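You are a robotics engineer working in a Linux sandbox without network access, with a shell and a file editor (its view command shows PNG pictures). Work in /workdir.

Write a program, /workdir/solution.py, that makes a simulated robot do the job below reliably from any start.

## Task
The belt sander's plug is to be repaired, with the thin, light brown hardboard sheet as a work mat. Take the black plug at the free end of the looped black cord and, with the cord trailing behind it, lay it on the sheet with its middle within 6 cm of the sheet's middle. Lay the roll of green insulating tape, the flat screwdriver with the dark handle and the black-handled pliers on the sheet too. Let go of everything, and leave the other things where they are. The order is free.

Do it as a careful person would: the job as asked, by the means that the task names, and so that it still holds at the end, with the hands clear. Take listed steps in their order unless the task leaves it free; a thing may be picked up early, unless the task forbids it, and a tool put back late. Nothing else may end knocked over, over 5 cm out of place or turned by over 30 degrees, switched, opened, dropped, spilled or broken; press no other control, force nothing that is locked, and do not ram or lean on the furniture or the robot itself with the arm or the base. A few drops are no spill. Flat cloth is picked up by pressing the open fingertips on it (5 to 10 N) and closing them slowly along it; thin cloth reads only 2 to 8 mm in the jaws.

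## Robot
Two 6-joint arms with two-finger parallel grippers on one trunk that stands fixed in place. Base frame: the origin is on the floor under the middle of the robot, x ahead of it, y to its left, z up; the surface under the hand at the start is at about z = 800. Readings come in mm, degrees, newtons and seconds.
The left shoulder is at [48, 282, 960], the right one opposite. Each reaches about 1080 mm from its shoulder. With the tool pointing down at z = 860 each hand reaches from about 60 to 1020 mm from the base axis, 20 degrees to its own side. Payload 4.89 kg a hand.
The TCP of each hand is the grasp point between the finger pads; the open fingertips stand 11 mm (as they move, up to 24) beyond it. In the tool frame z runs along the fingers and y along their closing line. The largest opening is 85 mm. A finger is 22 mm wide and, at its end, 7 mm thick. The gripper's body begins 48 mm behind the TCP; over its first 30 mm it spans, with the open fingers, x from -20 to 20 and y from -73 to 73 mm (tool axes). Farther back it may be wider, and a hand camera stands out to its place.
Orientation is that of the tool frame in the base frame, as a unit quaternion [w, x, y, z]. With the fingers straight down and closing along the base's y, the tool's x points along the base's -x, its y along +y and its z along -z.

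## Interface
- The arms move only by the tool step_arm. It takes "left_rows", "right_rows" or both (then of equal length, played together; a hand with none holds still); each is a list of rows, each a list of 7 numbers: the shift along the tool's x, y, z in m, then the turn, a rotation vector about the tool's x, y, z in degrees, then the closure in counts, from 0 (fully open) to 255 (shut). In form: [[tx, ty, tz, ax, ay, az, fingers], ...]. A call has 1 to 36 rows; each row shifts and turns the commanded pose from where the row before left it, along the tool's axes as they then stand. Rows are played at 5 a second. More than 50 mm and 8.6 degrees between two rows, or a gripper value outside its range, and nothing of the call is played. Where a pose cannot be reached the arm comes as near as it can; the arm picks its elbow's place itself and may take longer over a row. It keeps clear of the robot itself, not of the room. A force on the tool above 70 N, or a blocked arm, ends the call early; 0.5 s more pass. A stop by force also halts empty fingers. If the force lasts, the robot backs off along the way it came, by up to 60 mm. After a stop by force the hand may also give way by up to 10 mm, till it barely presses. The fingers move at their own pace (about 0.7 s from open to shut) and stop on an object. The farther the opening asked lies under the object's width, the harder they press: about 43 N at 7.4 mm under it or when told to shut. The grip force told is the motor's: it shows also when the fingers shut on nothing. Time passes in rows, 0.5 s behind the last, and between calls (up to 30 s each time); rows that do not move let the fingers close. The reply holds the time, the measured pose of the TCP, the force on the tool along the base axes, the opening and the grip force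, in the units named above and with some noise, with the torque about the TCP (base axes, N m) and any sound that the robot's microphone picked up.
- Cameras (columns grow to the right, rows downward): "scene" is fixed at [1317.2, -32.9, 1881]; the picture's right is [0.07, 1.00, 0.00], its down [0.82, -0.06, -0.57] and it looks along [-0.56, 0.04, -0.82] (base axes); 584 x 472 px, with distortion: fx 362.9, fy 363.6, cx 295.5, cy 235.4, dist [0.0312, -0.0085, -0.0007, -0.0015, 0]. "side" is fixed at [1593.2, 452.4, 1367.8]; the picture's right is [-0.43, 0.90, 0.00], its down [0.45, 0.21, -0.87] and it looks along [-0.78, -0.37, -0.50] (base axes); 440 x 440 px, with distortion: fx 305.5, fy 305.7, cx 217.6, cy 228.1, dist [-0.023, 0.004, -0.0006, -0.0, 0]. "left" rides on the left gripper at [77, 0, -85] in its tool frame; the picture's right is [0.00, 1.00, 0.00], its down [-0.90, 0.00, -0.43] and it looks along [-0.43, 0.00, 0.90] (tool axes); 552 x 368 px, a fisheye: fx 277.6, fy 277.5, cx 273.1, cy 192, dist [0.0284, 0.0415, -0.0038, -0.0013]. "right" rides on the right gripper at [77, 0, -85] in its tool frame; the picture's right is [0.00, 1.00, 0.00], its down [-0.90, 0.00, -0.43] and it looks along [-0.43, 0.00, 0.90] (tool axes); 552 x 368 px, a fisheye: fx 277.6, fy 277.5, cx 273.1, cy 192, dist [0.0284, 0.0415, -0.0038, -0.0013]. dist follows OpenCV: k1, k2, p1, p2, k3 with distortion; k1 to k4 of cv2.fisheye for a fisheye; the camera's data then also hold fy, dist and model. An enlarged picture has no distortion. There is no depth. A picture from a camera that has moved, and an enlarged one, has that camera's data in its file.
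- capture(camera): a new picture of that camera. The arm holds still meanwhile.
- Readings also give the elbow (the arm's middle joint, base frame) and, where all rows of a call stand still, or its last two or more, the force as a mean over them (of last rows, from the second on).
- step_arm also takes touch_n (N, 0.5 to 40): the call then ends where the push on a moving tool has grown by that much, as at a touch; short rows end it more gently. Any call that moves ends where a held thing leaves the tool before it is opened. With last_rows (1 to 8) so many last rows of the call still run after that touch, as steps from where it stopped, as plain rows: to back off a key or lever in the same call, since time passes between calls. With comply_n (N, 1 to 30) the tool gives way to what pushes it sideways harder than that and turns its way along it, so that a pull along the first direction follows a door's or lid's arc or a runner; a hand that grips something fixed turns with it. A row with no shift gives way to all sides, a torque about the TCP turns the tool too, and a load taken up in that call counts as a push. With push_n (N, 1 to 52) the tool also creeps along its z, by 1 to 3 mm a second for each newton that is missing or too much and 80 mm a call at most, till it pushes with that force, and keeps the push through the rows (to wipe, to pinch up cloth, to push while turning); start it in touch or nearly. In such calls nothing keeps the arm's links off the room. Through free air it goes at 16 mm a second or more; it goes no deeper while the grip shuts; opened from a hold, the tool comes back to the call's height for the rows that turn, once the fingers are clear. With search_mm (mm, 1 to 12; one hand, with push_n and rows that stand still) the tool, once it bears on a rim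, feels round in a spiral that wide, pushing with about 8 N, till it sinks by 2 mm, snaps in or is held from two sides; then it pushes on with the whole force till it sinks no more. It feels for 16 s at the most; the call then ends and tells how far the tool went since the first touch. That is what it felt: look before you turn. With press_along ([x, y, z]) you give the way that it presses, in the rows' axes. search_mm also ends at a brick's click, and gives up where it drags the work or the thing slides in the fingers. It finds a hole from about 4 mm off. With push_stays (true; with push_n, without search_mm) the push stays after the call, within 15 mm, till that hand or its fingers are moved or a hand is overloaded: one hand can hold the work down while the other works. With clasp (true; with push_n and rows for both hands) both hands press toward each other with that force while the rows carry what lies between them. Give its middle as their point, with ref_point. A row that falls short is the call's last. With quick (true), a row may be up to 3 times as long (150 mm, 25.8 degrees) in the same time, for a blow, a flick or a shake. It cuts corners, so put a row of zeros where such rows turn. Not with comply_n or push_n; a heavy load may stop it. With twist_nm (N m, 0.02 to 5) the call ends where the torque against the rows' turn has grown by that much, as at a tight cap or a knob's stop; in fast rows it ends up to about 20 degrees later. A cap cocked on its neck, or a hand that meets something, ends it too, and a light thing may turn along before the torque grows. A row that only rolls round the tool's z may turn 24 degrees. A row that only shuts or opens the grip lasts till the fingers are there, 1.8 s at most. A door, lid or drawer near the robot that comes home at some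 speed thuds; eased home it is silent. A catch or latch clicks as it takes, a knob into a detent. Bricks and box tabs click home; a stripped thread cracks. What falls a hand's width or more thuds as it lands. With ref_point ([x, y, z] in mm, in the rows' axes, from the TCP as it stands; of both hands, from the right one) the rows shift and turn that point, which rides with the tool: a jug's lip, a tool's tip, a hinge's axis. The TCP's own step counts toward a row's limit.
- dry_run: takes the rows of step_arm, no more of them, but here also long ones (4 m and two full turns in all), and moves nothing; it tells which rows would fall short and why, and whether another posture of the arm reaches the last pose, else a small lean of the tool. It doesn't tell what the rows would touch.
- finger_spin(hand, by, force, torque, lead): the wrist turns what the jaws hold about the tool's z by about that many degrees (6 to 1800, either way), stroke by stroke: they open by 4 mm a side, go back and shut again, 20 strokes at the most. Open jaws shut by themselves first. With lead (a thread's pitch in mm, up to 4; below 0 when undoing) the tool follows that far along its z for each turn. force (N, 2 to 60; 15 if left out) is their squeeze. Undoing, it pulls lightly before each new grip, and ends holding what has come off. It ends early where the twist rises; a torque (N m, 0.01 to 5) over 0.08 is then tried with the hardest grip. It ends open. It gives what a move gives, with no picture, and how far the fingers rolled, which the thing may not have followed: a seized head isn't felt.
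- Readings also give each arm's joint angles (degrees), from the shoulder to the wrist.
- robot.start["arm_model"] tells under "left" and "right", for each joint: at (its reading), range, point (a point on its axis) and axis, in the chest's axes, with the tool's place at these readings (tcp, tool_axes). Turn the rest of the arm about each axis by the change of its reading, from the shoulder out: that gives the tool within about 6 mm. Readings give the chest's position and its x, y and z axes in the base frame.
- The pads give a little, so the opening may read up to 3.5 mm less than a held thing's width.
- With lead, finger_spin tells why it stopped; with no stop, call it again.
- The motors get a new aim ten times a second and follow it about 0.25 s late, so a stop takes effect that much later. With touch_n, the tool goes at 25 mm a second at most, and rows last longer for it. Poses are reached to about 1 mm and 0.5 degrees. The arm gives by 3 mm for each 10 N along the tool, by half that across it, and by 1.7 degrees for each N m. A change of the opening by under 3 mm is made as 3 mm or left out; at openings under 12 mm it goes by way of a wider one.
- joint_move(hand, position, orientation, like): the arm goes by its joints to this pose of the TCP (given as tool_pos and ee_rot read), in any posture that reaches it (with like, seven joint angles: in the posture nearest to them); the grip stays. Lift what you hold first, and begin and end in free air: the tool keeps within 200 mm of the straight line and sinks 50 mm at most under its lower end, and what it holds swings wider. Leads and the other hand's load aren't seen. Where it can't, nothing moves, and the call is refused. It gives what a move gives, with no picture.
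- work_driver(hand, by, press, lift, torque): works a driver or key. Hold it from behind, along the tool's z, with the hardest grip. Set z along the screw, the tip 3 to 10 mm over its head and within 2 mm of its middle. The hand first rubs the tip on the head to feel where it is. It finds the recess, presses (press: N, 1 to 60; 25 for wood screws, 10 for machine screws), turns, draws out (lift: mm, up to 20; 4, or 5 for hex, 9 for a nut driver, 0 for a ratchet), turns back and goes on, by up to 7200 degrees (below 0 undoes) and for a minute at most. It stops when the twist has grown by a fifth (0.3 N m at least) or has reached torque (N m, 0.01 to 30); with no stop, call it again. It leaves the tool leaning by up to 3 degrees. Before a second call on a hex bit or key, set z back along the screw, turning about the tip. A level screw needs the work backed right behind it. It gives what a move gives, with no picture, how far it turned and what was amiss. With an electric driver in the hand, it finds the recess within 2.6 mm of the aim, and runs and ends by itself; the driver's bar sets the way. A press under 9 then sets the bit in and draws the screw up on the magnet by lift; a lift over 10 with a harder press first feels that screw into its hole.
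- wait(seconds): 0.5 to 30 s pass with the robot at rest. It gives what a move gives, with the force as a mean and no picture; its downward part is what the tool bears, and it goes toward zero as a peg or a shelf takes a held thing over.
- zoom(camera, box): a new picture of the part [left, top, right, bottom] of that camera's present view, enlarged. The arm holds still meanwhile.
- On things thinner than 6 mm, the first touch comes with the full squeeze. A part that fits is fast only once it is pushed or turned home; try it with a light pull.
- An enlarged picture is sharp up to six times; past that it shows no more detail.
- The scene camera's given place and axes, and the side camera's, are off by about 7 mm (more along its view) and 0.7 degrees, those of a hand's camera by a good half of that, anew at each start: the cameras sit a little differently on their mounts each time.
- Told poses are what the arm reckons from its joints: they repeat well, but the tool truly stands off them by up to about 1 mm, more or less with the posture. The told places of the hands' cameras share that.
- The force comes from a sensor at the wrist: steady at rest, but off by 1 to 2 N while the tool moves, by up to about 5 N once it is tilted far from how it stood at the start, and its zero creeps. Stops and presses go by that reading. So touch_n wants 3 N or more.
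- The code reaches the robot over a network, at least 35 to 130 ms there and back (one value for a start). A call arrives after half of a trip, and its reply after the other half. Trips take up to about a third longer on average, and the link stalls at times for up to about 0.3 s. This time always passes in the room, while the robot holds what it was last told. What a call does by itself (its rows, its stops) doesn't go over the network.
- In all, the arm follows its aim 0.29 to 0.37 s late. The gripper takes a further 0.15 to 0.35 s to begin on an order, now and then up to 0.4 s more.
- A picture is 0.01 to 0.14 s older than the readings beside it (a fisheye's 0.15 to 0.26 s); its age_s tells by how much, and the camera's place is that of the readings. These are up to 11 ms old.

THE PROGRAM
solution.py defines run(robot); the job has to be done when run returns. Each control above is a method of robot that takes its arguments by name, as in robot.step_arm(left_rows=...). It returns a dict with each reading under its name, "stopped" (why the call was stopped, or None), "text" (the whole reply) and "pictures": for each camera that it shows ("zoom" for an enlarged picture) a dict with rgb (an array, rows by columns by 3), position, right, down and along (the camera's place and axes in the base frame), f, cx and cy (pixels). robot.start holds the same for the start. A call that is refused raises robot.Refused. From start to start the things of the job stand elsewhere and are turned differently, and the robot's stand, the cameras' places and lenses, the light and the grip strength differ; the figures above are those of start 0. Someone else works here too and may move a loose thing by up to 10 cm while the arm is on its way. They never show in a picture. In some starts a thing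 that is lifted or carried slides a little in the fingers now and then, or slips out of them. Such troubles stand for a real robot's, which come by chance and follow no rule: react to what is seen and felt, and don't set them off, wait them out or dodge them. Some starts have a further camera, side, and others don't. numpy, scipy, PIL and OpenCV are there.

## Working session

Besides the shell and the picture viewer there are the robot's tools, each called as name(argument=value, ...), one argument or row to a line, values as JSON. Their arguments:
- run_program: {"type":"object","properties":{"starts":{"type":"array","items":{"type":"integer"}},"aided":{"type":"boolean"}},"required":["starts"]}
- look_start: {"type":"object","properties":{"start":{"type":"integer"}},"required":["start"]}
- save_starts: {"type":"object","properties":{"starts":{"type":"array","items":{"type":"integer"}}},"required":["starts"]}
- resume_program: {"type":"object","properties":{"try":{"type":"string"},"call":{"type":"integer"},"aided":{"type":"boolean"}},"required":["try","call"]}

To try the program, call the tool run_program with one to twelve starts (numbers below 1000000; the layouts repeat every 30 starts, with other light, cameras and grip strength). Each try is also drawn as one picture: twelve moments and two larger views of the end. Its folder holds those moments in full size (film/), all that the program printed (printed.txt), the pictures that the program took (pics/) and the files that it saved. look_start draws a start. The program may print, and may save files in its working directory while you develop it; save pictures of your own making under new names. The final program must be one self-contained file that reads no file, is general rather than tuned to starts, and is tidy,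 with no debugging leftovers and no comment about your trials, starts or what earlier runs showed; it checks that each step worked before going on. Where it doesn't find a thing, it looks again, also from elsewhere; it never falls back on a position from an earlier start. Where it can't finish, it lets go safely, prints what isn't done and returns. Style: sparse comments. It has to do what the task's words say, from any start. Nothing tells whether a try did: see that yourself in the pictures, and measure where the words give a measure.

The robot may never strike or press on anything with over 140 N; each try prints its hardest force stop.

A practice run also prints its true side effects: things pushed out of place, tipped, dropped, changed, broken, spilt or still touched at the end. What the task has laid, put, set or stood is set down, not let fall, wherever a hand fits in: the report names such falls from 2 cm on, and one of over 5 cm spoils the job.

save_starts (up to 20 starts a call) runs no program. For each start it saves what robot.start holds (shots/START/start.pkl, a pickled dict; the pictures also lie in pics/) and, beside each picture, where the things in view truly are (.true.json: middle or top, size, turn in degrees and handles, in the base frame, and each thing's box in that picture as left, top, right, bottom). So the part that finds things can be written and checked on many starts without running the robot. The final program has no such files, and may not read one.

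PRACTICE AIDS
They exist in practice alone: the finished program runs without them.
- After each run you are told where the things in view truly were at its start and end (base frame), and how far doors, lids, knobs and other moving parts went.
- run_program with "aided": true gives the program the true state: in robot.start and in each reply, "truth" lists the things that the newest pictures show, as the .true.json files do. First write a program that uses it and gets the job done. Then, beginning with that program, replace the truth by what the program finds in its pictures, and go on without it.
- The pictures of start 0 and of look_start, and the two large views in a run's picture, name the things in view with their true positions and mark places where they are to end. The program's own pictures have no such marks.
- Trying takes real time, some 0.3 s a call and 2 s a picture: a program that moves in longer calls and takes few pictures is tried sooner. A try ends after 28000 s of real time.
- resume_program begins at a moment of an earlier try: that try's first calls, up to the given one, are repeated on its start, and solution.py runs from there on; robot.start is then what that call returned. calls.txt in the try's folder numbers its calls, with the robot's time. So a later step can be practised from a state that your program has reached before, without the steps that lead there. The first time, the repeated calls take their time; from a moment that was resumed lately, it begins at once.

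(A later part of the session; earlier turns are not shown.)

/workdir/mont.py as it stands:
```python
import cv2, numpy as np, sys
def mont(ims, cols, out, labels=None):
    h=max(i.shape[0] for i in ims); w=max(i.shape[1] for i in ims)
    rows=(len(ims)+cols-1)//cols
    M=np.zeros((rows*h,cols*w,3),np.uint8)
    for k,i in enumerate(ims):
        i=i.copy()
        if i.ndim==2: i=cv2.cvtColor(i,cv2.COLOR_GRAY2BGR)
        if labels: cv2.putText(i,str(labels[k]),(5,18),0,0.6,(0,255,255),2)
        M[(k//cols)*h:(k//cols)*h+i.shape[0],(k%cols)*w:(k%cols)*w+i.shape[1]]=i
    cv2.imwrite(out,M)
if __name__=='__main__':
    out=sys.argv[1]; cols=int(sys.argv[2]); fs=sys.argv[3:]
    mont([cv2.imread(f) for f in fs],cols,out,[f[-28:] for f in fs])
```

```bash
cd /workdir && sed -n 1,480p solution.py
```

```text
"""Lay the sander's plug, the tape, the screwdriver and the pliers on the hardboard sheet.

Lengths are in mm and angles in degrees, in the base frame. A spot is (x, y, heading) on the bench.
A pose is (x, y, z, yaw, lean_x, lean_y) of the TCP; the lean tips the fingers from straight down.
"""
from dataclasses import dataclass, replace
from functools import cached_property
from itertools import combinations, product

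import cv2
import numpy as np
from scipy import ndimage
from scipy.optimize import least_squares
from scipy.spatial import cKDTree
from scipy.spatial.transform import Rotation

NOMINAL_BENCH = 800.0
WORK_AREA = np.array([[180.0, -900.0], [1180.0, 900.0]])
OPEN = 85.0
FINGER_WIDTH, FINGER_THICKNESS = 22.0, 7.0
CAMERA_CORNER = np.array([90.0, 0.0, -79.0])
TILES = [np.array([[x - 330, y - 380], [x + 330, y + 380]]) for x in (440, 880) for y in (-540, 0, 540)]
CALIBRATION_VIEWS = ((0, 0, 0, 250), (80, 10, 20, 140), (-80, 10, -20, 140))  # yaw, lean_x, lean_y, distance
TRAVEL_HEIGHT, HOVER, CARRY_HEIGHT = 250.0, 55.0, 40.0
# Share of the way to the goal, extra shift toward the goal, shift away from the robot, height.
CORD_ARC = ((0, 0, 0, 40), (0, -100, 0, 200), (0, -180, 20, 420), (0, -50, 55, 580), (0.43, 0, 110, 580),
            (0.95, 0, 140, 500), (1, 45, 80, 300), (1, 10, 10, 100), (1, 0, 0, 40))
CORD_SLACK = 90.0
PLUG_TOLERANCE = 48.0
MOST_TRIES = 6
UP = np.array([0, 0, 1, 0, 0, 0])


class Setback(Exception):
    """A step did not work; the job may go on with a new look."""


def unit(angle):
    return np.stack([np.cos(np.radians(angle)), np.sin(np.radians(angle))], -1)


def bearing(vector):
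    return np.degrees(np.arctan2(vector[..., 1], vector[..., 0]))


def wrap(angle, period=360):
    return (angle + period / 2) % period - period / 2


def length(vector):
    return np.linalg.norm(vector, axis=-1)


def turned(points, angle):
    points = np.asarray(points, float)
    return points[..., :1] * unit(angle) + points[..., 1:] * unit(angle + 90)


def to_bench(spot, points):
    return spot[..., :2] + turned(points, spot[..., 2])


def from_bench(spot, points):
    return turned(points - spot[:2], -spot[2])


def rotation(pose):
    none = np.zeros_like(pose[..., 3])
    lean = Rotation.from_rotvec(np.stack([pose[..., 5], -pose[..., 4], none], -1), degrees=True)
    yaw = Rotation.from_rotvec(np.stack([none, none, pose[..., 3]], -1), degrees=True)
    return lean * yaw * Rotation.from_quat([0, 1, 0, 0])


def tip_depth(gap):
    """How far the fingertips stand beyond the TCP; they swing on an arc."""
    return np.sqrt(57.0 ** 2 - (gap / 2 - 5) ** 2) - 32.5


class Arm:
    def __init__(self, robot, side):
        self.robot, self.side, self.reading = robot, side, robot.start
        self.opening = self.gap
        model = robot.start["arm_model"][side]
        point, axis = np.array(model["point"]), np.array(model["axis"])
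        self.base = point[0] + robot.start["chest position"]
        self.span = length(np.cross(point[[3, 4]] - point[[1, 3]], axis[1])).sum()
        self.offset = (point[5] - point[0]) @ axis[1]
        self.wrist_length = abs((point[6] - point[5]) @ axis[5])
        self.hand_length = abs((model["tcp"] - point[5]) @ axis[6])
        self.outward = np.sign(self.base[1])

    def read(self, name):
        return np.array(self.reading[f"{self.side}_{name}"], float)

    @property
    def gap(self):
        return float(self.read("finger_gap"))

    @property
    def holding(self):
        return self.opening == 0 and self.gap > 3

    @property
    def pose(self):
        measured = Rotation.from_quat(np.roll(self.read("ee_rot"), -1))
        along = measured.apply([0, 0, 1])
        lean = unit(bearing(along)) * np.degrees(np.arctan2(length(along[:2]), -along[2]))
        pose = np.r_[self.read("tool_pos"), 0, lean]
        yaw = -(rotation(pose).inv() * measured).as_rotvec(degrees=True)[2]
        pan = self.joints(pose)[0]
        pose[3] = pan + wrap(yaw - pan)
        return pose

    def joints(self, pose):
        """Shoulder pan, and the joints' places from the hand back to the forearm's end."""
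        along = rotation(pose).apply([0, 0, 1])
        hand = pose[..., :3] - self.hand_length * along
        out = (hand - self.base)[..., :2]
        pan = bearing(out) - np.degrees(np.arcsin(np.clip(self.offset / length(out), -1, 1)))
        across = np.insert(unit(pan + 90), 2, 0, axis=-1)
        link = np.cross(along, across)
        wrist = hand - self.wrist_length * link / length(link)[..., None]
        return pan, hand, wrist, wrist - self.offset * across

    def reaches(self, pose, reserve=8):
        pan, _, _, forearm = self.joints(pose)
        stretch = length(forearm - self.base)
        return (stretch < self.span - reserve) & (stretch > 150) & (abs(pose[..., 3] - pan) < 180 - 3 * reserve)

    def leaned(self, pose, back=0.0):
        """The pose, drawn back along the fingers, and leaned outward just enough for the arm to get there."""
        out = unit(bearing(pose[:2] - self.base[:2]))
        effort = np.arange(150)[:, None]
        lean = np.minimum(effort, max(50 - pose[4:] @ out, 0))
        options = pose + lean * np.r_[0, 0, 0, 0, out] - 4 * (effort - lean) * np.r_[out, 0, 0, 0, 0]
        options[:, :3] -= back * rotation(options).apply([0, 0, 1])
        fits = self.reaches(options, reserve=4)
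        if not fits.any():
            raise Setback("out of the arm's reach")
        return options[fits.argmax()]

    def play(self, steps, **options):
        closure = float(np.clip(255 * (1 - self.opening / OPEN), 0, 255))
        rows = [[*map(float, step), closure] for step in steps]
        for first in range(0, len(rows), 36):
            try:
                self.reading = self.robot.step_arm(**{f"{self.side}_rows": rows[first:first + 36]}, **options)
            except self.robot.Refused as refusal:
                raise Setback(f"a move was refused: {refusal}") from refusal
            if self.reading["stopped"]:
                return self.reading["stopped"]
        return None

    def steps(self, poses, stride):
        path = [self.pose]
        for pose in poses:
            change = pose - path[-1]
            count = int(max(length(change[:3]) / stride, length(change[3:]) / 8)) + 1
            path.extend(np.linspace(path[-1], pose, count + 1)[1:])
        path = np.array(path)
        back = rotation(path[:-1]).inv()
        shifts = back.apply(np.diff(path[:, :3], axis=0)) / 1000
        return np.c_[shifts, (back * rotation(path[1:])).as_rotvec(degrees=True)]

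    def move(self, *poses, stride=45):
        stopped = self.play(np.r_[self.steps(poses, stride), np.zeros((2, 6))])
        if stopped or length(self.pose[:3] - poses[-1][:3]) > 8:
            raise Setback(f"the {self.side} hand did not arrive: {stopped or 'it fell short'}")

    def feel(self, pose, force, stride=5):
        """Move slowly toward the pose; true if something ended the move early."""
        return bool(self.play(self.steps([pose], stride), touch_n=force))

    def grip(self, opening):
        self.opening = opening
        self.play(np.zeros((2, 6)))

    def let_go(self, opening):
        self.grip(opening)
        self.move(self.leaned(self.pose, back=HOVER), stride=15)

    def unload(self, floor):
        """Lower whatever is still in the fingers till it rests, and let go of it."""
        if self.holding:
            pose = self.pose
            self.feel(self.leaned(np.r_[pose[:2], floor, pose[3:]]), 5)
            self.let_go(min(self.gap + 16, OPEN))

    def rise(self, height):
        pose = self.pose
        if pose[2] < height - 2:
            self.move(self.leaned(np.r_[pose[:2], height, pose[3:]]), stride=25)

    def park(self, height):
        pose = np.array([400, 520 * self.outward, height + 50, 0, 0, 0])
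        if length(self.pose - pose) > 10:
            self.rise(height)
            self.opening = OPEN
            self.move(pose)

    def finger_boxes(self):
        inner, tip = self.gap / 2, tip_depth(self.gap)
        boxes = [((-21, 21), (-45, 45), (-60, -48))]
        for sign in (1, -1):
            boxes.append(((-13, 13), sign * np.array([inner - 2, inner + 11]), (tip - 40, tip + 2)))
            boxes.append(((-16, 16), sign * np.array([inner - 2, inner + 18]), (tip - 50, tip - 18)))
            boxes.append(((-20, 20), sign * np.array([inner - 4, inner + 42]), (-60, tip - 40)))
        pose = self.pose
        return [pose[:3] + rotation(pose).apply(list(product(*box))) for box in boxes]

    def link_points(self):
        pose = self.pose
        palm = pose[:3] + rotation(pose).apply([0, 0, -45])
        chain = [palm, *self.joints(pose)[1:], self.read("elbow"), self.base]
        return np.concatenate([np.linspace(a, b, 8) for a, b in zip(chain, chain[1:])])


class Picture:
    """A picture with its camera's place, corrected by how that camera sits on its mount."""

    def __init__(self, camera, data, mount, arms):
        self.camera, self.data = camera, data
        axes = np.array([data["right"], data["down"], data["along"]], float).T
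        self.position = np.array(data["position"]) + axes @ mount[:3]
        self.axes = axes @ Rotation.from_rotvec(mount[3:], degrees=True).as_matrix()
        self.clear = np.ones(data["rgb"].shape[:2], np.uint8)
        for arm in arms:
            if arm.side == camera:
                for box in arm.finger_boxes():
                    cv2.fillConvexPoly(self.clear, cv2.convexHull(self.pixels(box).astype(np.int32)), 0)
            elif camera not in ("left", "right"):
                for point in arm.link_points():
                    radius = 80 * data["f"] / max((point - self.position) @ self.axes[:, 2], 100)
                    cv2.circle(self.clear, self.pixels(point).astype(int).tolist(), int(radius), 0, -1)

    def pixels(self, points):
        x, y, z = np.moveaxis((points - self.position) @ self.axes, -1, 0)
        data, k = self.data, self.data.get("dist", np.zeros(5))
        if data.get("model") == "fisheye":
            radius = np.hypot(x, y) + 1e-9
            angle = np.arctan2(radius, z)
            scale = angle * np.polyval([*k[::-1], 1], angle ** 2) / radius
            u, v = x * scale, y * scale
        else:
            x, y = x / np.maximum(z, 50), y / np.maximum(z, 50)
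            square = np.minimum(x * x + y * y, 3)
            scale = np.polyval([k[4], k[1], k[0], 1], square)
            u = x * scale + 2 * k[2] * x * y + k[3] * (square + 2 * x * x)
            v = y * scale + 2 * k[3] * x * y + k[2] * (square + 2 * y * y)
        return np.stack([data["cx"] + data["f"] * u, data["cy"] + data.get("fy", data["f"]) * v], -1)

    def sample(self, places, height):
        """Colours at a grid of places on a level plane, and which of them are in view."""
        at = self.pixels(np.insert(places, 2, height, axis=-1)).astype(np.float32)
        rgb = cv2.remap(self.data["rgb"].astype(np.float32), at, None, cv2.INTER_LINEAR,
                        borderMode=cv2.BORDER_REPLICATE)
        return rgb, cv2.remap(self.clear, at, None, cv2.INTER_NEAREST) > 0


def grid(area, pitch):
    spans = [np.arange(low, high, pitch) for low, high in np.transpose(area)]
    return np.stack(np.meshgrid(*spans, indexing="ij"), -1).astype(float)


def around(place, radius):
    return np.array([place[:2] - radius, place[:2] + radius])


def blur(image, sigma):
    return cv2.GaussianBlur(image.astype(np.float32), (0, 0), sigma)


def grain_matches(first, second, pitch=1.5, half=16, slack=30):
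    """Where two pictures put the same patches of the bench's grain."""
    places = grid(WORK_AREA, pitch)
    grains, shared = [], True
    for picture in (first, second):
        rgb, seen = picture.sample(places, NOMINAL_BENCH)
        light = np.log(rgb.mean(-1) + 30)
        grains.append(np.clip(blur(light, 0.8) - blur(light, 5), -0.15, 0.15) * seen)
        shared = shared & seen & (light > np.percentile(light[seen], 80) - 0.8)
    reach = half + slack
    shared = ndimage.minimum_filter(shared, 2 * half + 1)[reach:-reach:20, reach:-reach:20]
    pairs = []
    for row, column in np.argwhere(shared) * 20 + reach:
        patch, window = (grain[row - size:row + size + 1, column - size:column + size + 1]
                         for grain, size in zip(grains, (half, reach)))
        fit = cv2.matchTemplate(window, patch, cv2.TM_CCOEFF_NORMED)
        if fit.max() > 0.6:
            peak = np.array(ndimage.center_of_mass(np.maximum(fit - 0.8 * fit.max(), 0)))
            pairs.append([places[row, column], places[row, column] + (peak - slack) * pitch])
    return np.reshape(pairs, (-1, 2, 2))


def fit_mounts(pictures):
    """The cameras' mounting errors and the bench's height that make the pictures agree."""
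    cameras = sorted({picture.camera for picture in pictures})
    links = [(a, b, grain_matches(a, b)) for a, b in combinations(pictures, 2)
             if length(a.position - b.position) > 10]
    if sum(len(pairs) for _, _, pairs in links) < 30:
        raise Setback("the pictures share too little of the bench")
    spread = np.r_[np.tile([5, 5, 5, 0.5, 0.5, 0.5], len(cameras)), 30]

    def landing(picture, places, guess):
        mount = guess[6 * cameras.index(picture.camera):][:6]
        rays = np.insert(places, 2, NOMINAL_BENCH, axis=-1) - picture.position
        rays = rays @ Rotation.from_rotvec(picture.axes @ mount[3:], degrees=True).as_matrix().T
        origin = picture.position + picture.axes @ mount[:3]
        return origin[:2] + rays[:, :2] * (NOMINAL_BENCH + guess[-1] - origin[2]) / rays[:, 2:]

    def misfit(guess):
        gaps = [landing(a, pairs[:, 0], guess) - landing(b, pairs[:, 1], guess) for a, b, pairs in links]
        return np.r_[np.concatenate(gaps).ravel(), guess / spread]

    guess = np.zeros(len(spread))
    for loss in ("soft_l1", "cauchy"):
        guess = least_squares(misfit, guess, loss=loss, x_scale=spread).x
    return dict(zip(cameras, guess[:-1].reshape(-1, 6))), NOMINAL_BENCH + guess[-1]


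def tube(*sections, side=0.0, roundness=1.0):
    """Convex pieces of a lying tube, from its sections: (place along it, half width, half height)."""
    circle = unit(np.arange(0, 360, 22.5))
    circle = np.sign(circle) * abs(circle) ** roundness
    rings = [np.insert(circle * half + [shift, 0], 0, along, axis=1)
             for (along, *half), shift in zip(sections, np.broadcast_to(side, len(sections)))]
    return [np.r_[a, b] for a, b in zip(rings, rings[1:])]


def pair(pieces):
    return pieces + [piece * [1, -1, 1] for piece in pieces]


def prism(corners, low=0):
    return [np.concatenate([np.insert(np.asarray(corners, float), 2, level, axis=1) for level in (low, 0)])]


def some_of(items, count):
    return np.random.default_rng(0).choice(items, min(count, len(items)), replace=False)


@dataclass(frozen=True)
class Part:
    """Convex pieces that stand out from their surroundings in one tone; without a tone, a hole."""
    tone: str
    pieces: list
    weight: float = 0
    uncovered: float = 1


@dataclass(frozen=True)
class Hold:
    """A place to grip a thing: its width and middle height there, and how low the fingertips may go."""
    at: tuple
    width: float
    middle: float
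    opening: float
    tips: float
    cost: float = 0


@dataclass(frozen=True, eq=False)
class Thing:
    """A shape along its heading, with heights counted from `level` above what it lies on."""
    name: str
    level: float
    parts: tuple
    holds: tuple = ()
    symmetry: float = 360
    least_fit: float = 0.42

    @cached_property
    def corners(self):
        return np.concatenate([piece[:, :2] for part in self.parts for piece in part.pieces])

    @cached_property
    def radius(self):
        return length(self.corners).max()

    @cached_property
    def canvas(self):
        return grid(np.round([self.corners.min(0) - 45, self.corners.max(0) + 45]), 1)

    @cached_property
    def outline(self):
        area = self.draw(np.array([0, 0, 1e5])) > 0
        return np.unique(np.round(self.canvas[area & ~ndimage.binary_erosion(area)] / 5), axis=0) * 5

    def draw(self, eye):
        """Which part covers each cell of the canvas, as seen from a point."""
        labels = np.zeros(np.multiply(self.canvas.shape[:2], 2), np.uint8)
        for label, part in enumerate(self.parts, 1):
            for piece in part.pieces:
                slant = np.clip((piece[:, :2] - eye[:2]) / (eye[2] - piece[:, 2:]), -2, 2)
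                cells = (piece[:, :2] + piece[:, 2:] * slant - self.canvas[0, 0])[:, ::-1] * 32
                cv2.fillConvexPoly(labels, cv2.convexHull(cells.astype(np.int32)), label * bool(part.tone), shift=4)
        return labels[::2, ::2]

    def silhouettes(self, eye):
        labels = self.draw(eye)
        return [Silhouette(part, self.canvas, labels == label, labels == 0, max(2, self.radius / 45))
                for label, part in enumerate(self.parts, 1) if part.weight and (labels == label).sum() > 8]


class Silhouette:
    """Points inside a part, round it and on its edge; the edge's points are grouped into sides."""

    def __init__(self, part, canvas, area, free, margin):
        self.tone, self.weight, self.uncovered = part.tone, part.weight, part.uncovered
        distance = cv2.distanceTransform((~area).astype(np.uint8), cv2.DIST_L2, 3)
        inside, rim, edge = (tuple(some_of(np.argwhere(cells), 200).T) for cells in (
            area, free & (distance > margin) & (distance < 4 * margin), free & (distance < 1.2)))
        self.facing = bearing(gradient(area, 1.5)[edge])
        self.points = canvas[inside], canvas[rim], canvas[edge] + 0.7 * unit(self.facing)
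        front = canvas[edge][:, 0] > np.median(canvas[edge][:, 0])
        self.sides = np.eye(8)[np.round(self.facing / 90).astype(int) % 4 + 4 * front]


CIRCLE = unit(np.arange(0, 360, 10))
HALF_SHEET = np.array([220, 160])
SHEET = Thing("sheet", 4, symmetry=180, parts=(
    Part("plain", prism((HALF_SHEET - 6) * list(product((1, -1), repeat=2))), 1, uncovered=0.75),
))
PLUG = Thing("plug", 12, least_fit=0.33, holds=(Hold((20, 0), 30, 12, 43, 1.5),), parts=(
    Part("dark", tube((-56, 8, 4), (-48, 4, 4))),
    Part("dark", tube((-48, 3.4, 3.4), (-25, 3.4, 3.4)), 0.2),
    Part("brass", pair(tube((28, 1, 3), (41, 1, 3), side=6.3)), 0.1),
    Part("dark", tube((-25, 4.3, 4.3), (-16, 5, 5), (-10, 7, 6.5), (-1, 10.7, 9), (7, 13.3, 10.5), (15, 14.7, 11.5),
                      (24, 14.7, 11.3), (26, 13.5, 10), roundness=0.85), 0.7),
))
PLIERS = Thing("pliers", 8, holds=(
    Hold((3, 0), 50, 8, 68, 0.5), Hold((-20, 20.5), 12, 8, 24, 0, cost=25), Hold((-20, -20.5), 12, 8, 24, 0, cost=25),
), parts=(
    Part("steel", pair(tube((14, 4, 4), (36, 4, 4), side=(14, 7)))
         + tube((34, 10, 5), (42, 12.5, 5), (68, 12, 5), (87, 6, 4)), 0.3),
    Part("dark", pair(tube((-86, 3, 4), (-83, 5.6, 7), (-45, 6, 7.5), (-15, 6, 7.5), (0, 6, 7.5), (10, 7.2, 8),
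                           (15, 5, 6), side=(20.5, 20.5, 22, 20, 18, 16, 15))), 0.7),
))
SCREWDRIVER = Thing("screwdriver", 14, least_fit=0.34, holds=(Hold((-48, 0), 31, 15, 52, 2),), parts=(
    Part("dark", tube((0, 3, 3), (104, 3, 3)), 0.35),
    Part("dark", tube((-110, 9, 9), (-107, 13, 13), (-90, 16, 16), (-50, 16, 16), (-24, 11, 11), (-8, 12.5, 12.5),
                      (0, 9.5, 9.5), (2, 6, 6)), 0.65),
))
TAPE = Thing("tape", 19, symmetry=1, holds=(Hold((0, 0), 61, 10, 82, 2),), parts=(
    Part("green", prism(30.5 * CIRCLE, low=-19), 1),
    Part("", prism(20 * CIRCLE)),
))
TO_LAY = (PLUG, PLIERS, TAPE, SCREWDRIVER)


def ramp(values, low, high):
    return np.clip((values - low) / (high - low), 0, 1).astype(np.float32)


def gradient(image, sigma):
    return np.stack(np.gradient(blur(image, sigma)), -1)


def row_mean(values, weights):
    return (values * weights).sum(1, keepdims=True) / (weights.sum(1, keepdims=True) + 1e-3)


def row_percentile(values, weights, share):
    return np.percentile(np.where(weights > 0.5, values, row_mean(values, weights)), share, 1, keepdims=True)


class TopView:
    """One camera's pictures of an area, laid out on a level plane."""

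    def __init__(self, pictures, area, height):
        self.pitch = 1.0 if np.ptp(area, axis=0).max() < 500 else 1.5
        self.places = grid(area, self.pitch)
        self.eye = pictures[0].position - [0, 0, height]
        self.rgb = np.zeros(self.places.shape[:2] + (3,), np.float32)
        self.seen = np.zeros(self.places.shape[:2], bool)
        for picture in pictures:
            rgb, seen = picture.sample(self.places, height)
            self.rgb[~self.seen] = rgb[~self.seen]
            self.seen |= seen
        self.known_edges = {}
```

```bash
cd /workdir && sed -n 480,945p solution.py
```

```text
        self.known_edges = {}

    @cached_property
    def tones(self):
        light = np.log(self.rgb.mean(-1) + 8)
        red, green, blue = np.moveaxis(np.log(blur(self.rgb, 1 / self.pitch) + 8), -1, 0)
        shade = np.percentile(light[self.seen], 85) - light
        wood = self.seen & (shade < 0.3)
        coolness, greenness = (hue - np.median(hue[wood]) for hue in (blue - red, green - red))
        grain = blur(abs(blur(light, 1.5 / self.pitch) - blur(light, 4 / self.pitch)), 3 / self.pitch)
        grain /= np.percentile(grain[wood], 80) + 1e-6
        return {"dark": shade + coolness, "steel": 3 * coolness, "brass": -6 * coolness, "green": 1.5 * greenness,
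                "plain": blur(ramp(grain, 0.6, 0.35) * ramp(shade, 0.8, 0.35), 3 / self.pitch)}

    def edges(self, tone):
        """The direction of the tone's slope as a doubled angle, so that its sign does not count."""
        if tone not in self.known_edges:
            slope = gradient(self.tones[tone], 0.75) / self.pitch
            strength = length(slope) ** 2
            direction = blur(strength[..., None] * unit(2 * bearing(slope)), 1 / self.pitch)
            self.known_edges[tone] = direction / (blur(strength, 1 / self.pitch)[..., None] + 0.02 ** 2)
        return self.known_edges[tone]

    def read(self, image, places):
        at = ((places - self.places[0, 0]) / self.pitch).astype(np.float32)
        return cv2.remap(image.astype(np.float32, copy=False), at[..., 1], at[..., 0], cv2.INTER_LINEAR)

    def silhouettes(self, thing, spot):
        return thing.silhouettes(np.r_[from_bench(spot, self.eye[:2]), self.eye[2]])

    def fit(self, shapes, spots):
        """How well the shapes fit at each spot, from 0 to 1."""
        score = 1.0
        for shape in shapes:
            inside, rim, edge = (to_bench(spots[:, None], points) for points in shape.points)
            inside_seen, rim_seen, edge_seen = (self.read(self.seen, places) for places in (inside, rim, edge))
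            inner, outer = (self.read(self.tones[shape.tone], places) for places in (inside, rim))
            level, ground = row_percentile(inner, inside_seen, 75), row_percentile(outer, rim_seen, 30)
            contrast = np.maximum(level - ground, 0.45)
            filled = ramp(row_mean(ramp((inner - ground) / contrast, 0.3, 0.6), inside_seen), 0, shape.uncovered)
            apart = row_mean(ramp((level - outer) / contrast, 0, 0.5), rim_seen)

            aligned = (self.read(self.edges(shape.tone), edge) * unit(2 * (shape.facing + spots[:, 2:]))).sum(-1)
            shares = edge_seen @ shape.sides
            sides = (ramp(aligned, 0.3, 0.9) * edge_seen) @ shape.sides / (shares + 1e-3)
            outlined = np.exp(row_mean(np.log(sides + 0.03), shares))
            in_view = ramp(edge_seen.mean(1, keepdims=True), 0, 0.8)
            score = score * (filled ** 2 * apart * outlined * in_view + 0.01) ** shape.weight
        return score[:, 0]

    def refine(self, thing, spot):
        turns = np.degrees([0, -1, 1, -2, 2]) / thing.radius if thing.symmetry > 1 else [0]
        moves = np.array(list(product((0, -1, 1), (0, -1, 1), turns)))
        shapes = self.silhouettes(thing, spot)
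        for step in (3, 1.5, 0.5):
            for _ in range(6):
                scores = self.fit(shapes, spot + step * moves)
                spot = spot + step * moves[scores.argmax()]
                if scores.argmax() == 0:
                    break
        setting = {PLUG: self.cord_share, SCREWDRIVER: self.bare_flanks}.get(thing)
        return scores.max() * (max(setting(spot), 0.7) if setting else 1), spot

    def bare_flanks(self, spot):
        """One where the screwdriver's handle has light wood on both sides, less where a side is dark."""
        flanks = to_bench(spot, np.array([list(product(range(-100, -9, 10), side * np.array([32, 40, 48])))
                                          for side in (1, -1)]))
        darkness = row_percentile(self.read(self.tones["dark"], flanks), self.read(self.seen, flanks), 30)
        return ramp(darkness.max(), 1.8, 0.5)

    def cord_share(self, spot):
        """For what share of its way the best curve from the plug's tail runs along something thin and dark."""
        dark = blur(self.tones["dark"], 1 / self.pitch)
        heads, hits, looks = np.array([[*to_bench(spot, [-28, 0]), spot[2] + 180]]), np.zeros(1), np.zeros(1)
        bends = np.outer([0, -5, 5, -11, 11], [0, 0, 1])
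        for _ in range(26):
            heads = (heads[:, None] + bends).reshape(-1, 3)
            heads[:, :2] += 5 * unit(heads[:, 2])
            across = to_bench(heads[:, None], [[0, -8], [0, 0], [0, 8]])
            left, middle, right = self.read(dark, across).T
            seen = self.read(self.seen, across).min(1)
            hits = hits.repeat(len(bends)) + seen * ramp(middle - np.maximum(left, right), 0.2, 0.5)
            looks = looks.repeat(len(bends)) + seen
            best = np.argsort(-hits - 0.01 * middle)[:100]
            heads, hits, looks = heads[best], hits[best], looks[best]
        return hits[0] / max(looks[0], 8)

    def rough_fit(self, shapes, heading, layers, pitch):
        reach = max(length(shape.points[1]).max() for shape in shapes)
        half = int(reach / pitch) + 1
        kernels = {tone: np.zeros((2 * half + 1, 2 * half + 1, 3), np.float32) for tone in layers}
        for shape in shapes:
            along_edge = np.insert(2 * unit(2 * (shape.facing + heading)), 0, 0, axis=1)
            for points, value in zip(shape.points, ([1, 0, 0], [-0.5, 0, 0], along_edge)):
                cells = np.round(turned(points, heading) / pitch).astype(int) + half
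                np.add.at(kernels[shape.tone], tuple(cells.T), np.multiply(value, shape.weight / len(points)))
        return sum(cv2.filter2D(layer[..., i], -1, kernels[tone][..., i], borderType=cv2.BORDER_CONSTANT)
                   for tone, layer in layers.items() for i in range(3))

    def find(self, thing, count=4):
        """The best fits of the thing, as (score, spot)."""
        if self.seen.mean() < 0.02:
            return []
        skip = round(max(3, thing.radius / 35) / self.pitch)
        places, middle = self.places[::skip, ::skip], self.places[self.seen].mean(0)
        layers = {tone: blur(np.dstack([ramp(self.tones[tone], 0.15, 0.6), self.edges(tone)]) * self.seen[..., None],
                             skip / 2)[::skip, ::skip] for tone in {part.tone for part in thing.parts if part.weight}}
        headings = np.arange(0, thing.symmetry, 6)
        scores = np.array([self.rough_fit(self.silhouettes(thing, np.r_[middle, heading]), heading, layers,
                                          skip * self.pitch) for heading in headings])
        fits = []
        for _ in range(count):
            turn, row, column = np.unravel_index(scores.argmax(), scores.shape)
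            fits.append(self.refine(thing, np.r_[places[row, column], headings[turn]]))
            scores[:, length(places - places[row, column]) < thing.radius / 3] = 0
        return fits


class Cameras:
    def __init__(self, robot, arms):
        self.robot, self.arms, self.mounts = robot, arms, {}
        self.fixed = [camera for camera in ("scene", "side") if camera in robot.start["pictures"]]

    def picture(self, camera, data):
        return Picture(camera, data, self.mounts.get(camera, np.zeros(6)), self.arms)

    def capture(self, camera):
        return self.picture(camera, self.robot.capture(camera=camera)["pictures"][camera])

    def enlarge(self, camera, area, height):
        """A fixed camera's picture of an area of the bench."""
        whole = self.picture(camera, self.robot.start["pictures"][camera])
        corners = whole.pixels(np.array(list(product(*area.T, [height]))))
        low, high = np.clip([corners.min(0) - 5, corners.max(0) + 5], 0, whole.clear.shape[::-1])
        if min(high - low) < 20:
            return self.capture(camera)
        reply = self.robot.zoom(camera=camera, box=[int(value) for value in (*low, *high)])
        return self.picture(camera, reply["pictures"]["zoom"])


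@dataclass
class Grasp:
    """A pose of the hand on a thing that lies at `spot`."""
    arm: Arm
    hold: Hold
    spot: np.ndarray
    pose: np.ndarray
    cost: float

    def at(self, spot, rise=0.0):
        """The hand's pose when the thing is at another spot."""
        turn = spot[..., 2] - self.spot[2]
        place = to_bench(spot, from_bench(self.spot, self.pose[:2]))
        height_and_yaw = np.stack([np.full_like(turn, self.pose[2] + rise), self.pose[3] + turn], -1)
        return np.concatenate([place, height_and_yaw, turned(self.pose[4:], turn)], -1)


def grasps(arm, thing, hold, spot, floor):
    """The reachable poses in which both fingers get past the thing's middle and the hand clears the floor."""
    turns = np.arange(0, 360, 180 if thing.symmetry > 1 else 15)
    turn, pitch, roll = np.array(list(product(turns, np.arange(-36, 37, 4), np.arange(-20, 21, 2)))).T
    yaw = wrap(spot[2] + turn)
    poses = np.c_[np.zeros((len(yaw), 3)), yaw, turned(np.c_[pitch, roll], yaw)]
    axes = rotation(poses).as_matrix()
    upward, along = axes[:, 2], axes[:, :, 2]
    drop = np.maximum(*(abs(upward) @ [FINGER_WIDTH / 2, gap / 2 + FINGER_THICKNESS, tip_depth(gap)]
                        for gap in (hold.opening, hold.width)))
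    across, beside, steep = abs(upward).T
    back = (hold.tips + drop - hold.middle) / steep
    bite = tip_depth(hold.width) - back - max(hold.width / 2 - hold.middle, 0) * beside
    # A pitched pad reaches deepest at its low corner.
    aside = np.maximum(FINGER_WIDTH / 2 - bite, 0) * steep / (steep + across)
    gain = aside * across / steep
    back, bite = back - gain, bite + gain
    contact = np.r_[to_bench(spot, hold.at), floor + hold.middle]
    poses[:, :3] = contact - back[:, None] * along - (np.sign(pitch) * aside)[:, None] * axes[:, :, 0]
    shallow = np.maximum(hold.middle / 2 - bite, 0)
    cost = hold.cost + 0.5 * abs(pitch) + 1.5 * abs(roll) + 0.03 * abs(yaw) + 8 * shallow
    usable = arm.reaches(poses) & (bite > 0.5) & (poses[:, 2] + upward @ CAMERA_CORNER > floor + 40)
    return [Grasp(arm, hold, spot, pose, price) for pose, price in zip(poses[usable], cost[usable])]


def sheet_margin(sheet, points):
    """How far the points lie inside the sheet's edge."""
    return (HALF_SHEET - abs(from_bench(sheet, points))).min(-1)


def spots_around(spot, radius, pitch, headings):
    places = grid(around(spot, radius), pitch).reshape(-1, 2)
    return np.c_[np.repeat(places, len(headings), axis=0), np.tile(headings, len(places))]


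def plug_goals(spot, sheet):
    """Spots for the plug and their costs; it keeps its heading, so that the cord trails without springing back."""
    goals = spots_around(sheet, 160, 8, [spot[2]])
    miss = length(goals[:, :2] - sheet[:2])
    return goals, 0.5 * miss + 5 * np.maximum(miss - 28, 0)


def tool_goals(thing, spot, sheet, occupied):
    """Spots on the sheet and their costs: well inside it, with room for the fingers, and near."""
    turns = np.arange(-180, 181, 15)
    goals = spots_around(sheet, 225, 15, spot[2] + turns)
    hull = cv2.convexHull(thing.outline.astype(np.float32))[:, 0]
    margin = sheet_margin(sheet, to_bench(goals[:, None], hull)).min(-1)
    goals, margin = goals[margin > 8], margin[margin > 8]
    cost = 0.02 * length(goals[:, :2] - spot[:2]) + 0.05 * abs(goals[:, 2] - spot[2])
    cost += 0.1 * np.maximum(36 - margin, 0) ** 2
    if len(occupied):
        room = cKDTree(occupied).query(to_bench(goals[:, None], thing.outline), distance_upper_bound=50)[0].min(-1)
        cost += 0.1 * np.maximum(48 - room, 0) ** 2 + 20 * np.maximum(22 - room, 0)
    return goals, cost


def best_pair(options, goals, costs):
    """The grasp and the goal within its reach that cost least together."""
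    lowest, best = np.inf, None
    for grasp in sorted(options, key=lambda grasp: grasp.cost):
        open_goals = np.flatnonzero(grasp.cost + costs < lowest)
        if not len(open_goals):
            break
        open_goals = open_goals[grasp.arm.reaches(grasp.at(goals[open_goals], rise=20))]
        if len(open_goals):
            index = open_goals[costs[open_goals].argmin()]
            lowest, best = grasp.cost + costs[index], (grasp, goals[index])
    if best is None:
        raise Setback("no hand reaches both the thing and its place")
    return best


def low_way(grasp, goal):
    return [grasp.arm.leaned(pose) for pose in grasp.at(np.linspace(grasp.spot, goal, 6), rise=CARRY_HEIGHT)]


def slack_way(grasp, goal):
    """Past the goal and back, so that the cord has slack and does not draw the plug away."""
    beyond = goal + np.r_[CORD_SLACK * unit(bearing(goal - grasp.spot)), 0]
    return low_way(grasp, beyond) + low_way(grasp, goal)[-1:]


def high_way(grasp, goal):
    """Back over the cord and high up, so that its loops are lifted off what they lie round, not dragged."""
    end = grasp.at(goal)
    ahead = unit(bearing(end - grasp.pose))
    outward = unit(bearing(grasp.pose[:3] - grasp.arm.base))
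    way = []
    for share, forward, aside, rise in CORD_ARC:
        pose = grasp.pose + share * (end - grasp.pose) + np.r_[forward * ahead + aside * outward, rise, 0, 0, 0]
        way.append(grasp.arm.leaned(pose))
    return way


class Job:
    def __init__(self, robot):
        self.arms = [Arm(robot, side) for side in ("left", "right")]
        self.cameras = Cameras(robot, self.arms)
        self.bench = NOMINAL_BENCH
        self.spots, self.scores = {}, {}
        self.doubted = {thing: [] for thing in (SHEET, *TO_LAY)}
        self.failed_poses = []
        self.laid, self.done = set(), set()
        self.on_sheet = np.zeros((0, 2))

    def park(self, except_for=None):
        for arm in self.arms:
            arm.unload(self.bench)
            if arm is not except_for:
                arm.park(self.bench + TRAVEL_HEIGHT)

    def look_down(self, place, yaw=0):
        """A picture of a place by the nearer hand, from above everything on the bench."""
        arm = min(self.arms, key=lambda arm: length(place[:2] - arm.base[:2]))
        self.park(except_for=arm)
        arm.rise(self.bench + TRAVEL_HEIGHT)
        arm.move(arm.leaned(np.r_[place[:2], self.bench, yaw, 0, 0], back=TRAVEL_HEIGHT))
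        return self.cameras.capture(arm.side)

    def calibrate(self):
        """Find how the cameras sit and how high the bench is; gives the scene camera's pictures."""
        pictures = []
        for arm in self.arms:
            self.park(except_for=arm)
            for *attitude, distance in CALIBRATION_VIEWS:
                arm.move(arm.leaned(np.r_[560.0, 260 * arm.outward, self.bench, attitude], back=distance))
                pictures.append(self.cameras.capture(arm.side))
        self.park()
        tiles = [self.cameras.enlarge("scene", area, self.bench) for area in TILES]
        try:
            self.cameras.mounts, self.bench = fit_mounts(pictures + tiles)
        except Setback as setback:
            print(f"Going on with the cameras as told: {setback}.")
        return [self.cameras.picture("scene", tile.data) for tile in tiles]

    def recognise(self, thing, pictures, areas, trusted=False):
        """Note where the pictures show the thing; false if they don't."""
        best, found = thing.least_fit, None
        floor = self.floor(self.spots[thing]) if thing in self.spots and thing is not SHEET else self.bench
        for area in areas:
            view = TopView(pictures, area, floor + thing.level)
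            for score, spot in view.find(thing):
                if not trusted:
                    score *= 0.7 ** sum(length(spot[:2] - other[:2]) < 40 for other in self.doubted[thing])
                if score > best and not (thing is PLUG and self.tool_fits_better(spot, score)):
                    best, found = score, (view, spot)
        if found:
            view, self.spots[thing] = found
            self.scores[thing] = best
            if thing is SHEET:
                inside = view.seen & (sheet_margin(self.spots[SHEET], view.places) > 8)
                dark = view.tones["dark"] - np.median(view.tones["dark"][inside])
                self.on_sheet = some_of(view.places[inside & (dark > 0.6)], 2000)
        return bool(found)

    def tool_fits_better(self, spot, score):
        return any(length(to_bench(self.spots[tool], tool.outline) - spot[:2]).min() < 18
                   for tool in (SCREWDRIVER, PLIERS) if tool in self.spots and self.scores[tool] > score)

    def search(self, thing):
        """Look where the thing last was, then all over the bench, with one camera after another."""
        nearby = [[around(self.spots[thing], thing.radius + 130)]] if thing in self.spots else []
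        for areas in nearby + [TILES]:
            for camera in self.cameras.fixed:
                self.park()
                if self.recognise(thing, [self.cameras.enlarge(camera, area, self.bench) for area in areas], areas):
                    return True
            for area, yaw in product(areas, (-45, 45)):
                if self.recognise(thing, [self.look_down(area.mean(0), yaw)], [area], trusted=True):
                    return True
        self.spots.pop(thing, None)
        return False

    def locate(self, thing):
        if not self.search(thing):
            raise Setback(f"the {thing.name} is not to be seen")

    def floor(self, spot):
        on_sheet = SHEET in self.spots and sheet_margin(self.spots[SHEET], spot[:2]) > 0
        return self.bench + SHEET.level * on_sheet

    def plan(self, thing):
        spot, sheet = self.spots[thing], self.spots[SHEET]
        options = [grasp for arm in self.arms for hold in thing.holds
                   for grasp in grasps(arm, thing, hold, spot, self.floor(spot))]
        for grasp, failed in product(options, self.failed_poses):
            if length(grasp.pose[:2] - failed[:2]) < 15:
                grasp.cost += 40 * np.cos(np.radians(grasp.pose[3] - failed[3])) ** 4
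        if thing is PLUG:
            return best_pair(options, *plug_goals(spot, sheet))
        others = [to_bench(self.spots[other], other.outline) for other in TO_LAY
                  if other is not thing and other in self.spots]
        apart = cKDTree(to_bench(spot, thing.outline)).query(self.on_sheet)[0] > 20
        return best_pair(options, *tool_goals(thing, spot, sheet, np.concatenate([self.on_sheet[apart], *others])))

    def approach(self, thing):
        """Bring a hand over the thing, looking and correcting until the two agree."""
        if thing not in self.spots:
            self.locate(thing)
        for yaw in (0, 60, -60):
            spot = self.spots[thing]
            if self.recognise(thing, [self.look_down(spot, yaw)], [around(spot, thing.radius + 130)], trusted=True):
                break
            self.doubted[thing].append(spot)
            self.locate(thing)
        else:
            raise Setback(f"a closer look does not show the {thing.name}")
        for _ in range(4):
            grasp, goal = self.plan(thing)
            arm = grasp.arm
            self.park(except_for=arm)
            arm.opening = OPEN
            arm.move(arm.leaned(grasp.pose, back=150), arm.leaned(grasp.pose, back=HOVER))
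            picture = self.cameras.capture(arm.side)
            if not self.recognise(thing, [picture], [around(grasp.spot, thing.radius + 110)], trusted=True):
                raise Setback(f"the {thing.name} is no longer under the hand")
            change = self.spots[thing] - grasp.spot
            change[2] = wrap(change[2], thing.symmetry)
            if length(change[:2]) < 8 and abs(change[2]) < 6:
                return replace(grasp, spot=grasp.spot + change, pose=grasp.at(grasp.spot + change)), goal
        raise Setback(f"the {thing.name} does not keep its place")

    def pick(self, thing, grasp):
        arm, hold = grasp.arm, grasp.hold
        arm.opening = hold.opening
        arm.move(arm.leaned(grasp.pose, back=HOVER - 10))
        if arm.feel(arm.leaned(grasp.pose), 6):
            if arm.pose[2] > grasp.pose[2] + 3:
                raise Setback(f"something is in the fingers' way at the {thing.name}")
            arm.rise(arm.pose[2] + 3)
        arm.grip(0)
        if not hold.width - 9 < arm.gap < hold.width + 6:
            raise Setback(f"the fingers did not close on the {thing.name}")

    def set_down(self, grasp, pose):
        arm = grasp.arm
        arm.feel(arm.leaned(pose + 6 * UP), 6)
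        arm.feel(arm.leaned(pose - 6 * UP), 4, stride=1.5)
        arm.let_go(grasp.hold.opening)

    def carry(self, thing, grasp, goal):
        arm, way = grasp.arm, low_way
        if thing is PLUG:
            way = high_way if length(goal[:2] - grasp.spot[:2]) > 200 else slack_way
        try:
            arm.move(*way(grasp, goal), stride=25)
            if not arm.holding:
                raise Setback(f"the {thing.name} is not in the fingers")
        except Setback:
            arm.grip(0)
            if arm.holding:
                arm.move(arm.leaned(np.r_[grasp.pose[:2], arm.pose[2], grasp.pose[3:]]),
                         arm.leaned(grasp.pose + CARRY_HEIGHT * UP), stride=25)
                self.set_down(grasp, grasp.pose)
            self.spots[thing] = np.r_[arm.pose[:2], grasp.spot[2]]
            raise

    def transfer(self, thing):
        grasp, goal = self.approach(thing)
        self.laid.discard(thing)
        try:
            self.pick(thing, grasp)
        except Setback:
            self.failed_poses.append(grasp.pose)
            grasp.arm.let_go(grasp.hold.opening)
            raise
        self.carry(thing, grasp, goal)
        self.set_down(grasp, grasp.at(goal, rise=self.floor(goal) - self.floor(grasp.spot)))
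        self.spots[thing] = goal
        self.laid.add(thing)

    def lies_well(self, thing):
        spot, sheet = self.spots[thing], self.spots[SHEET]
        if thing is PLUG:
            return length(spot[:2] - sheet[:2]) < PLUG_TOLERANCE
        return sheet_margin(sheet, to_bench(spot, thing.outline)).min() > 2

    def review(self):
        """Look at all that has been laid; only what is seen to lie well counts as done."""
        self.done.clear()
        self.locate(SHEET)
        self.done.update(thing for thing in self.laid if self.search(thing) and self.lies_well(thing))

    def work(self):
        pictures = self.calibrate()
        for thing in (SHEET, *TO_LAY[::-1]):
            self.recognise(thing, pictures, TILES)
        tries = dict.fromkeys(TO_LAY, 0)
        while left := [thing for thing in TO_LAY if thing not in self.done and tries[thing] < MOST_TRIES]:
            tries[left[0]] += 1
            if SHEET not in self.spots:
                self.locate(SHEET)
            try:
                self.transfer(left[0])
                self.review()
            except Setback as setback:
                print(f"Setback with the {left[0].name}: {setback}.")


def run(robot):
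    job = Job(robot)
    for stage in (job.work, job.park):
        try:
            stage()
        except Setback as setback:
            print(f"Cannot go on: {setback}.")
    undone = [thing.name for thing in TO_LAY if thing not in job.done]
    print(f"Not laid on the sheet: {', '.join(undone)}." if undone else "Everything lies on the sheet.")
```

```bash
cd /workdir && for d in runs/020_start*; do echo $d $(ls $d/pics | grep -c png) $(ls $d/pics | grep zoom.*png | tail -5 | head -1); cat $d/printed.txt | tail -8; done; python3 - <<'E'
import glob,cv2
from mont import mont
ims=[];lab=[]
for d in sorted(glob.glob('runs/020_start*')):
    z=sorted(glob.glob(d+'/pics/*zoom*.png'))
    i=cv2.imread(z[-5]); ims.append(cv2.resize(i,(480,int(480*i.shape[0]/i.shape[1])))); lab.append(d[-8:])
mont(ims,4,'my/end020.png',lab)
E
```

```text
runs/020_start300 38 114_zoom.png
Everything lies on the sheet.
runs/020_start331 38 112_zoom.png
Everything lies on the sheet.
runs/020_start362 40 125_zoom.png
Setback with the pliers: the left hand did not arrive: stopped in row 5 (left hand): the held thing left the tool; the commanded pose is now the measured one.
Everything lies on the sheet.
runs/020_start394 44 149_zoom.png
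Setback with the screwdriver: the left hand did not arrive: stopped in row 6 (left hand): the held thing left the tool; the commanded pose is now the measured one.
Setback with the screwdriver: the left hand did not arrive: stopped in row 9 (left hand): the held thing left the tool; the commanded pose is now the measured one.
Setback with the screwdriver: the left hand did not arrive: stopped in row 6 (left hand): the held thing left the tool; the commanded pose is now the measured one.
Everything lies on the sheet.
runs/020_start425 38 114_zoom.png
Everything lies on the sheet.
runs/020_start456 38 114_zoom.png
Everything lies on the sheet.
runs/020_start488 38 114_zoom.png
Everything lies on the sheet.
runs/020_start519 38 113_zoom.png
Everything lies on the sheet.
runs/020_start551 38 115_zoom.png
Everything lies on the sheet.
runs/020_start582 38 115_zoom.png
Everything lies on the sheet.
runs/020_start624 38 115_zoom.png
Everything lies on the sheet.
runs/020_start655 46 155_zoom.png
Setback with the pliers: the left hand did not arrive: stopped in row 6 (left hand): the held thing left the tool; the commanded pose is now the measured one.
Setback with the pliers: the left hand did not arrive: stopped in row 9 (left hand): the held thing left the tool; the commanded pose is now the measured one.
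Everything lies on the sheet.
```

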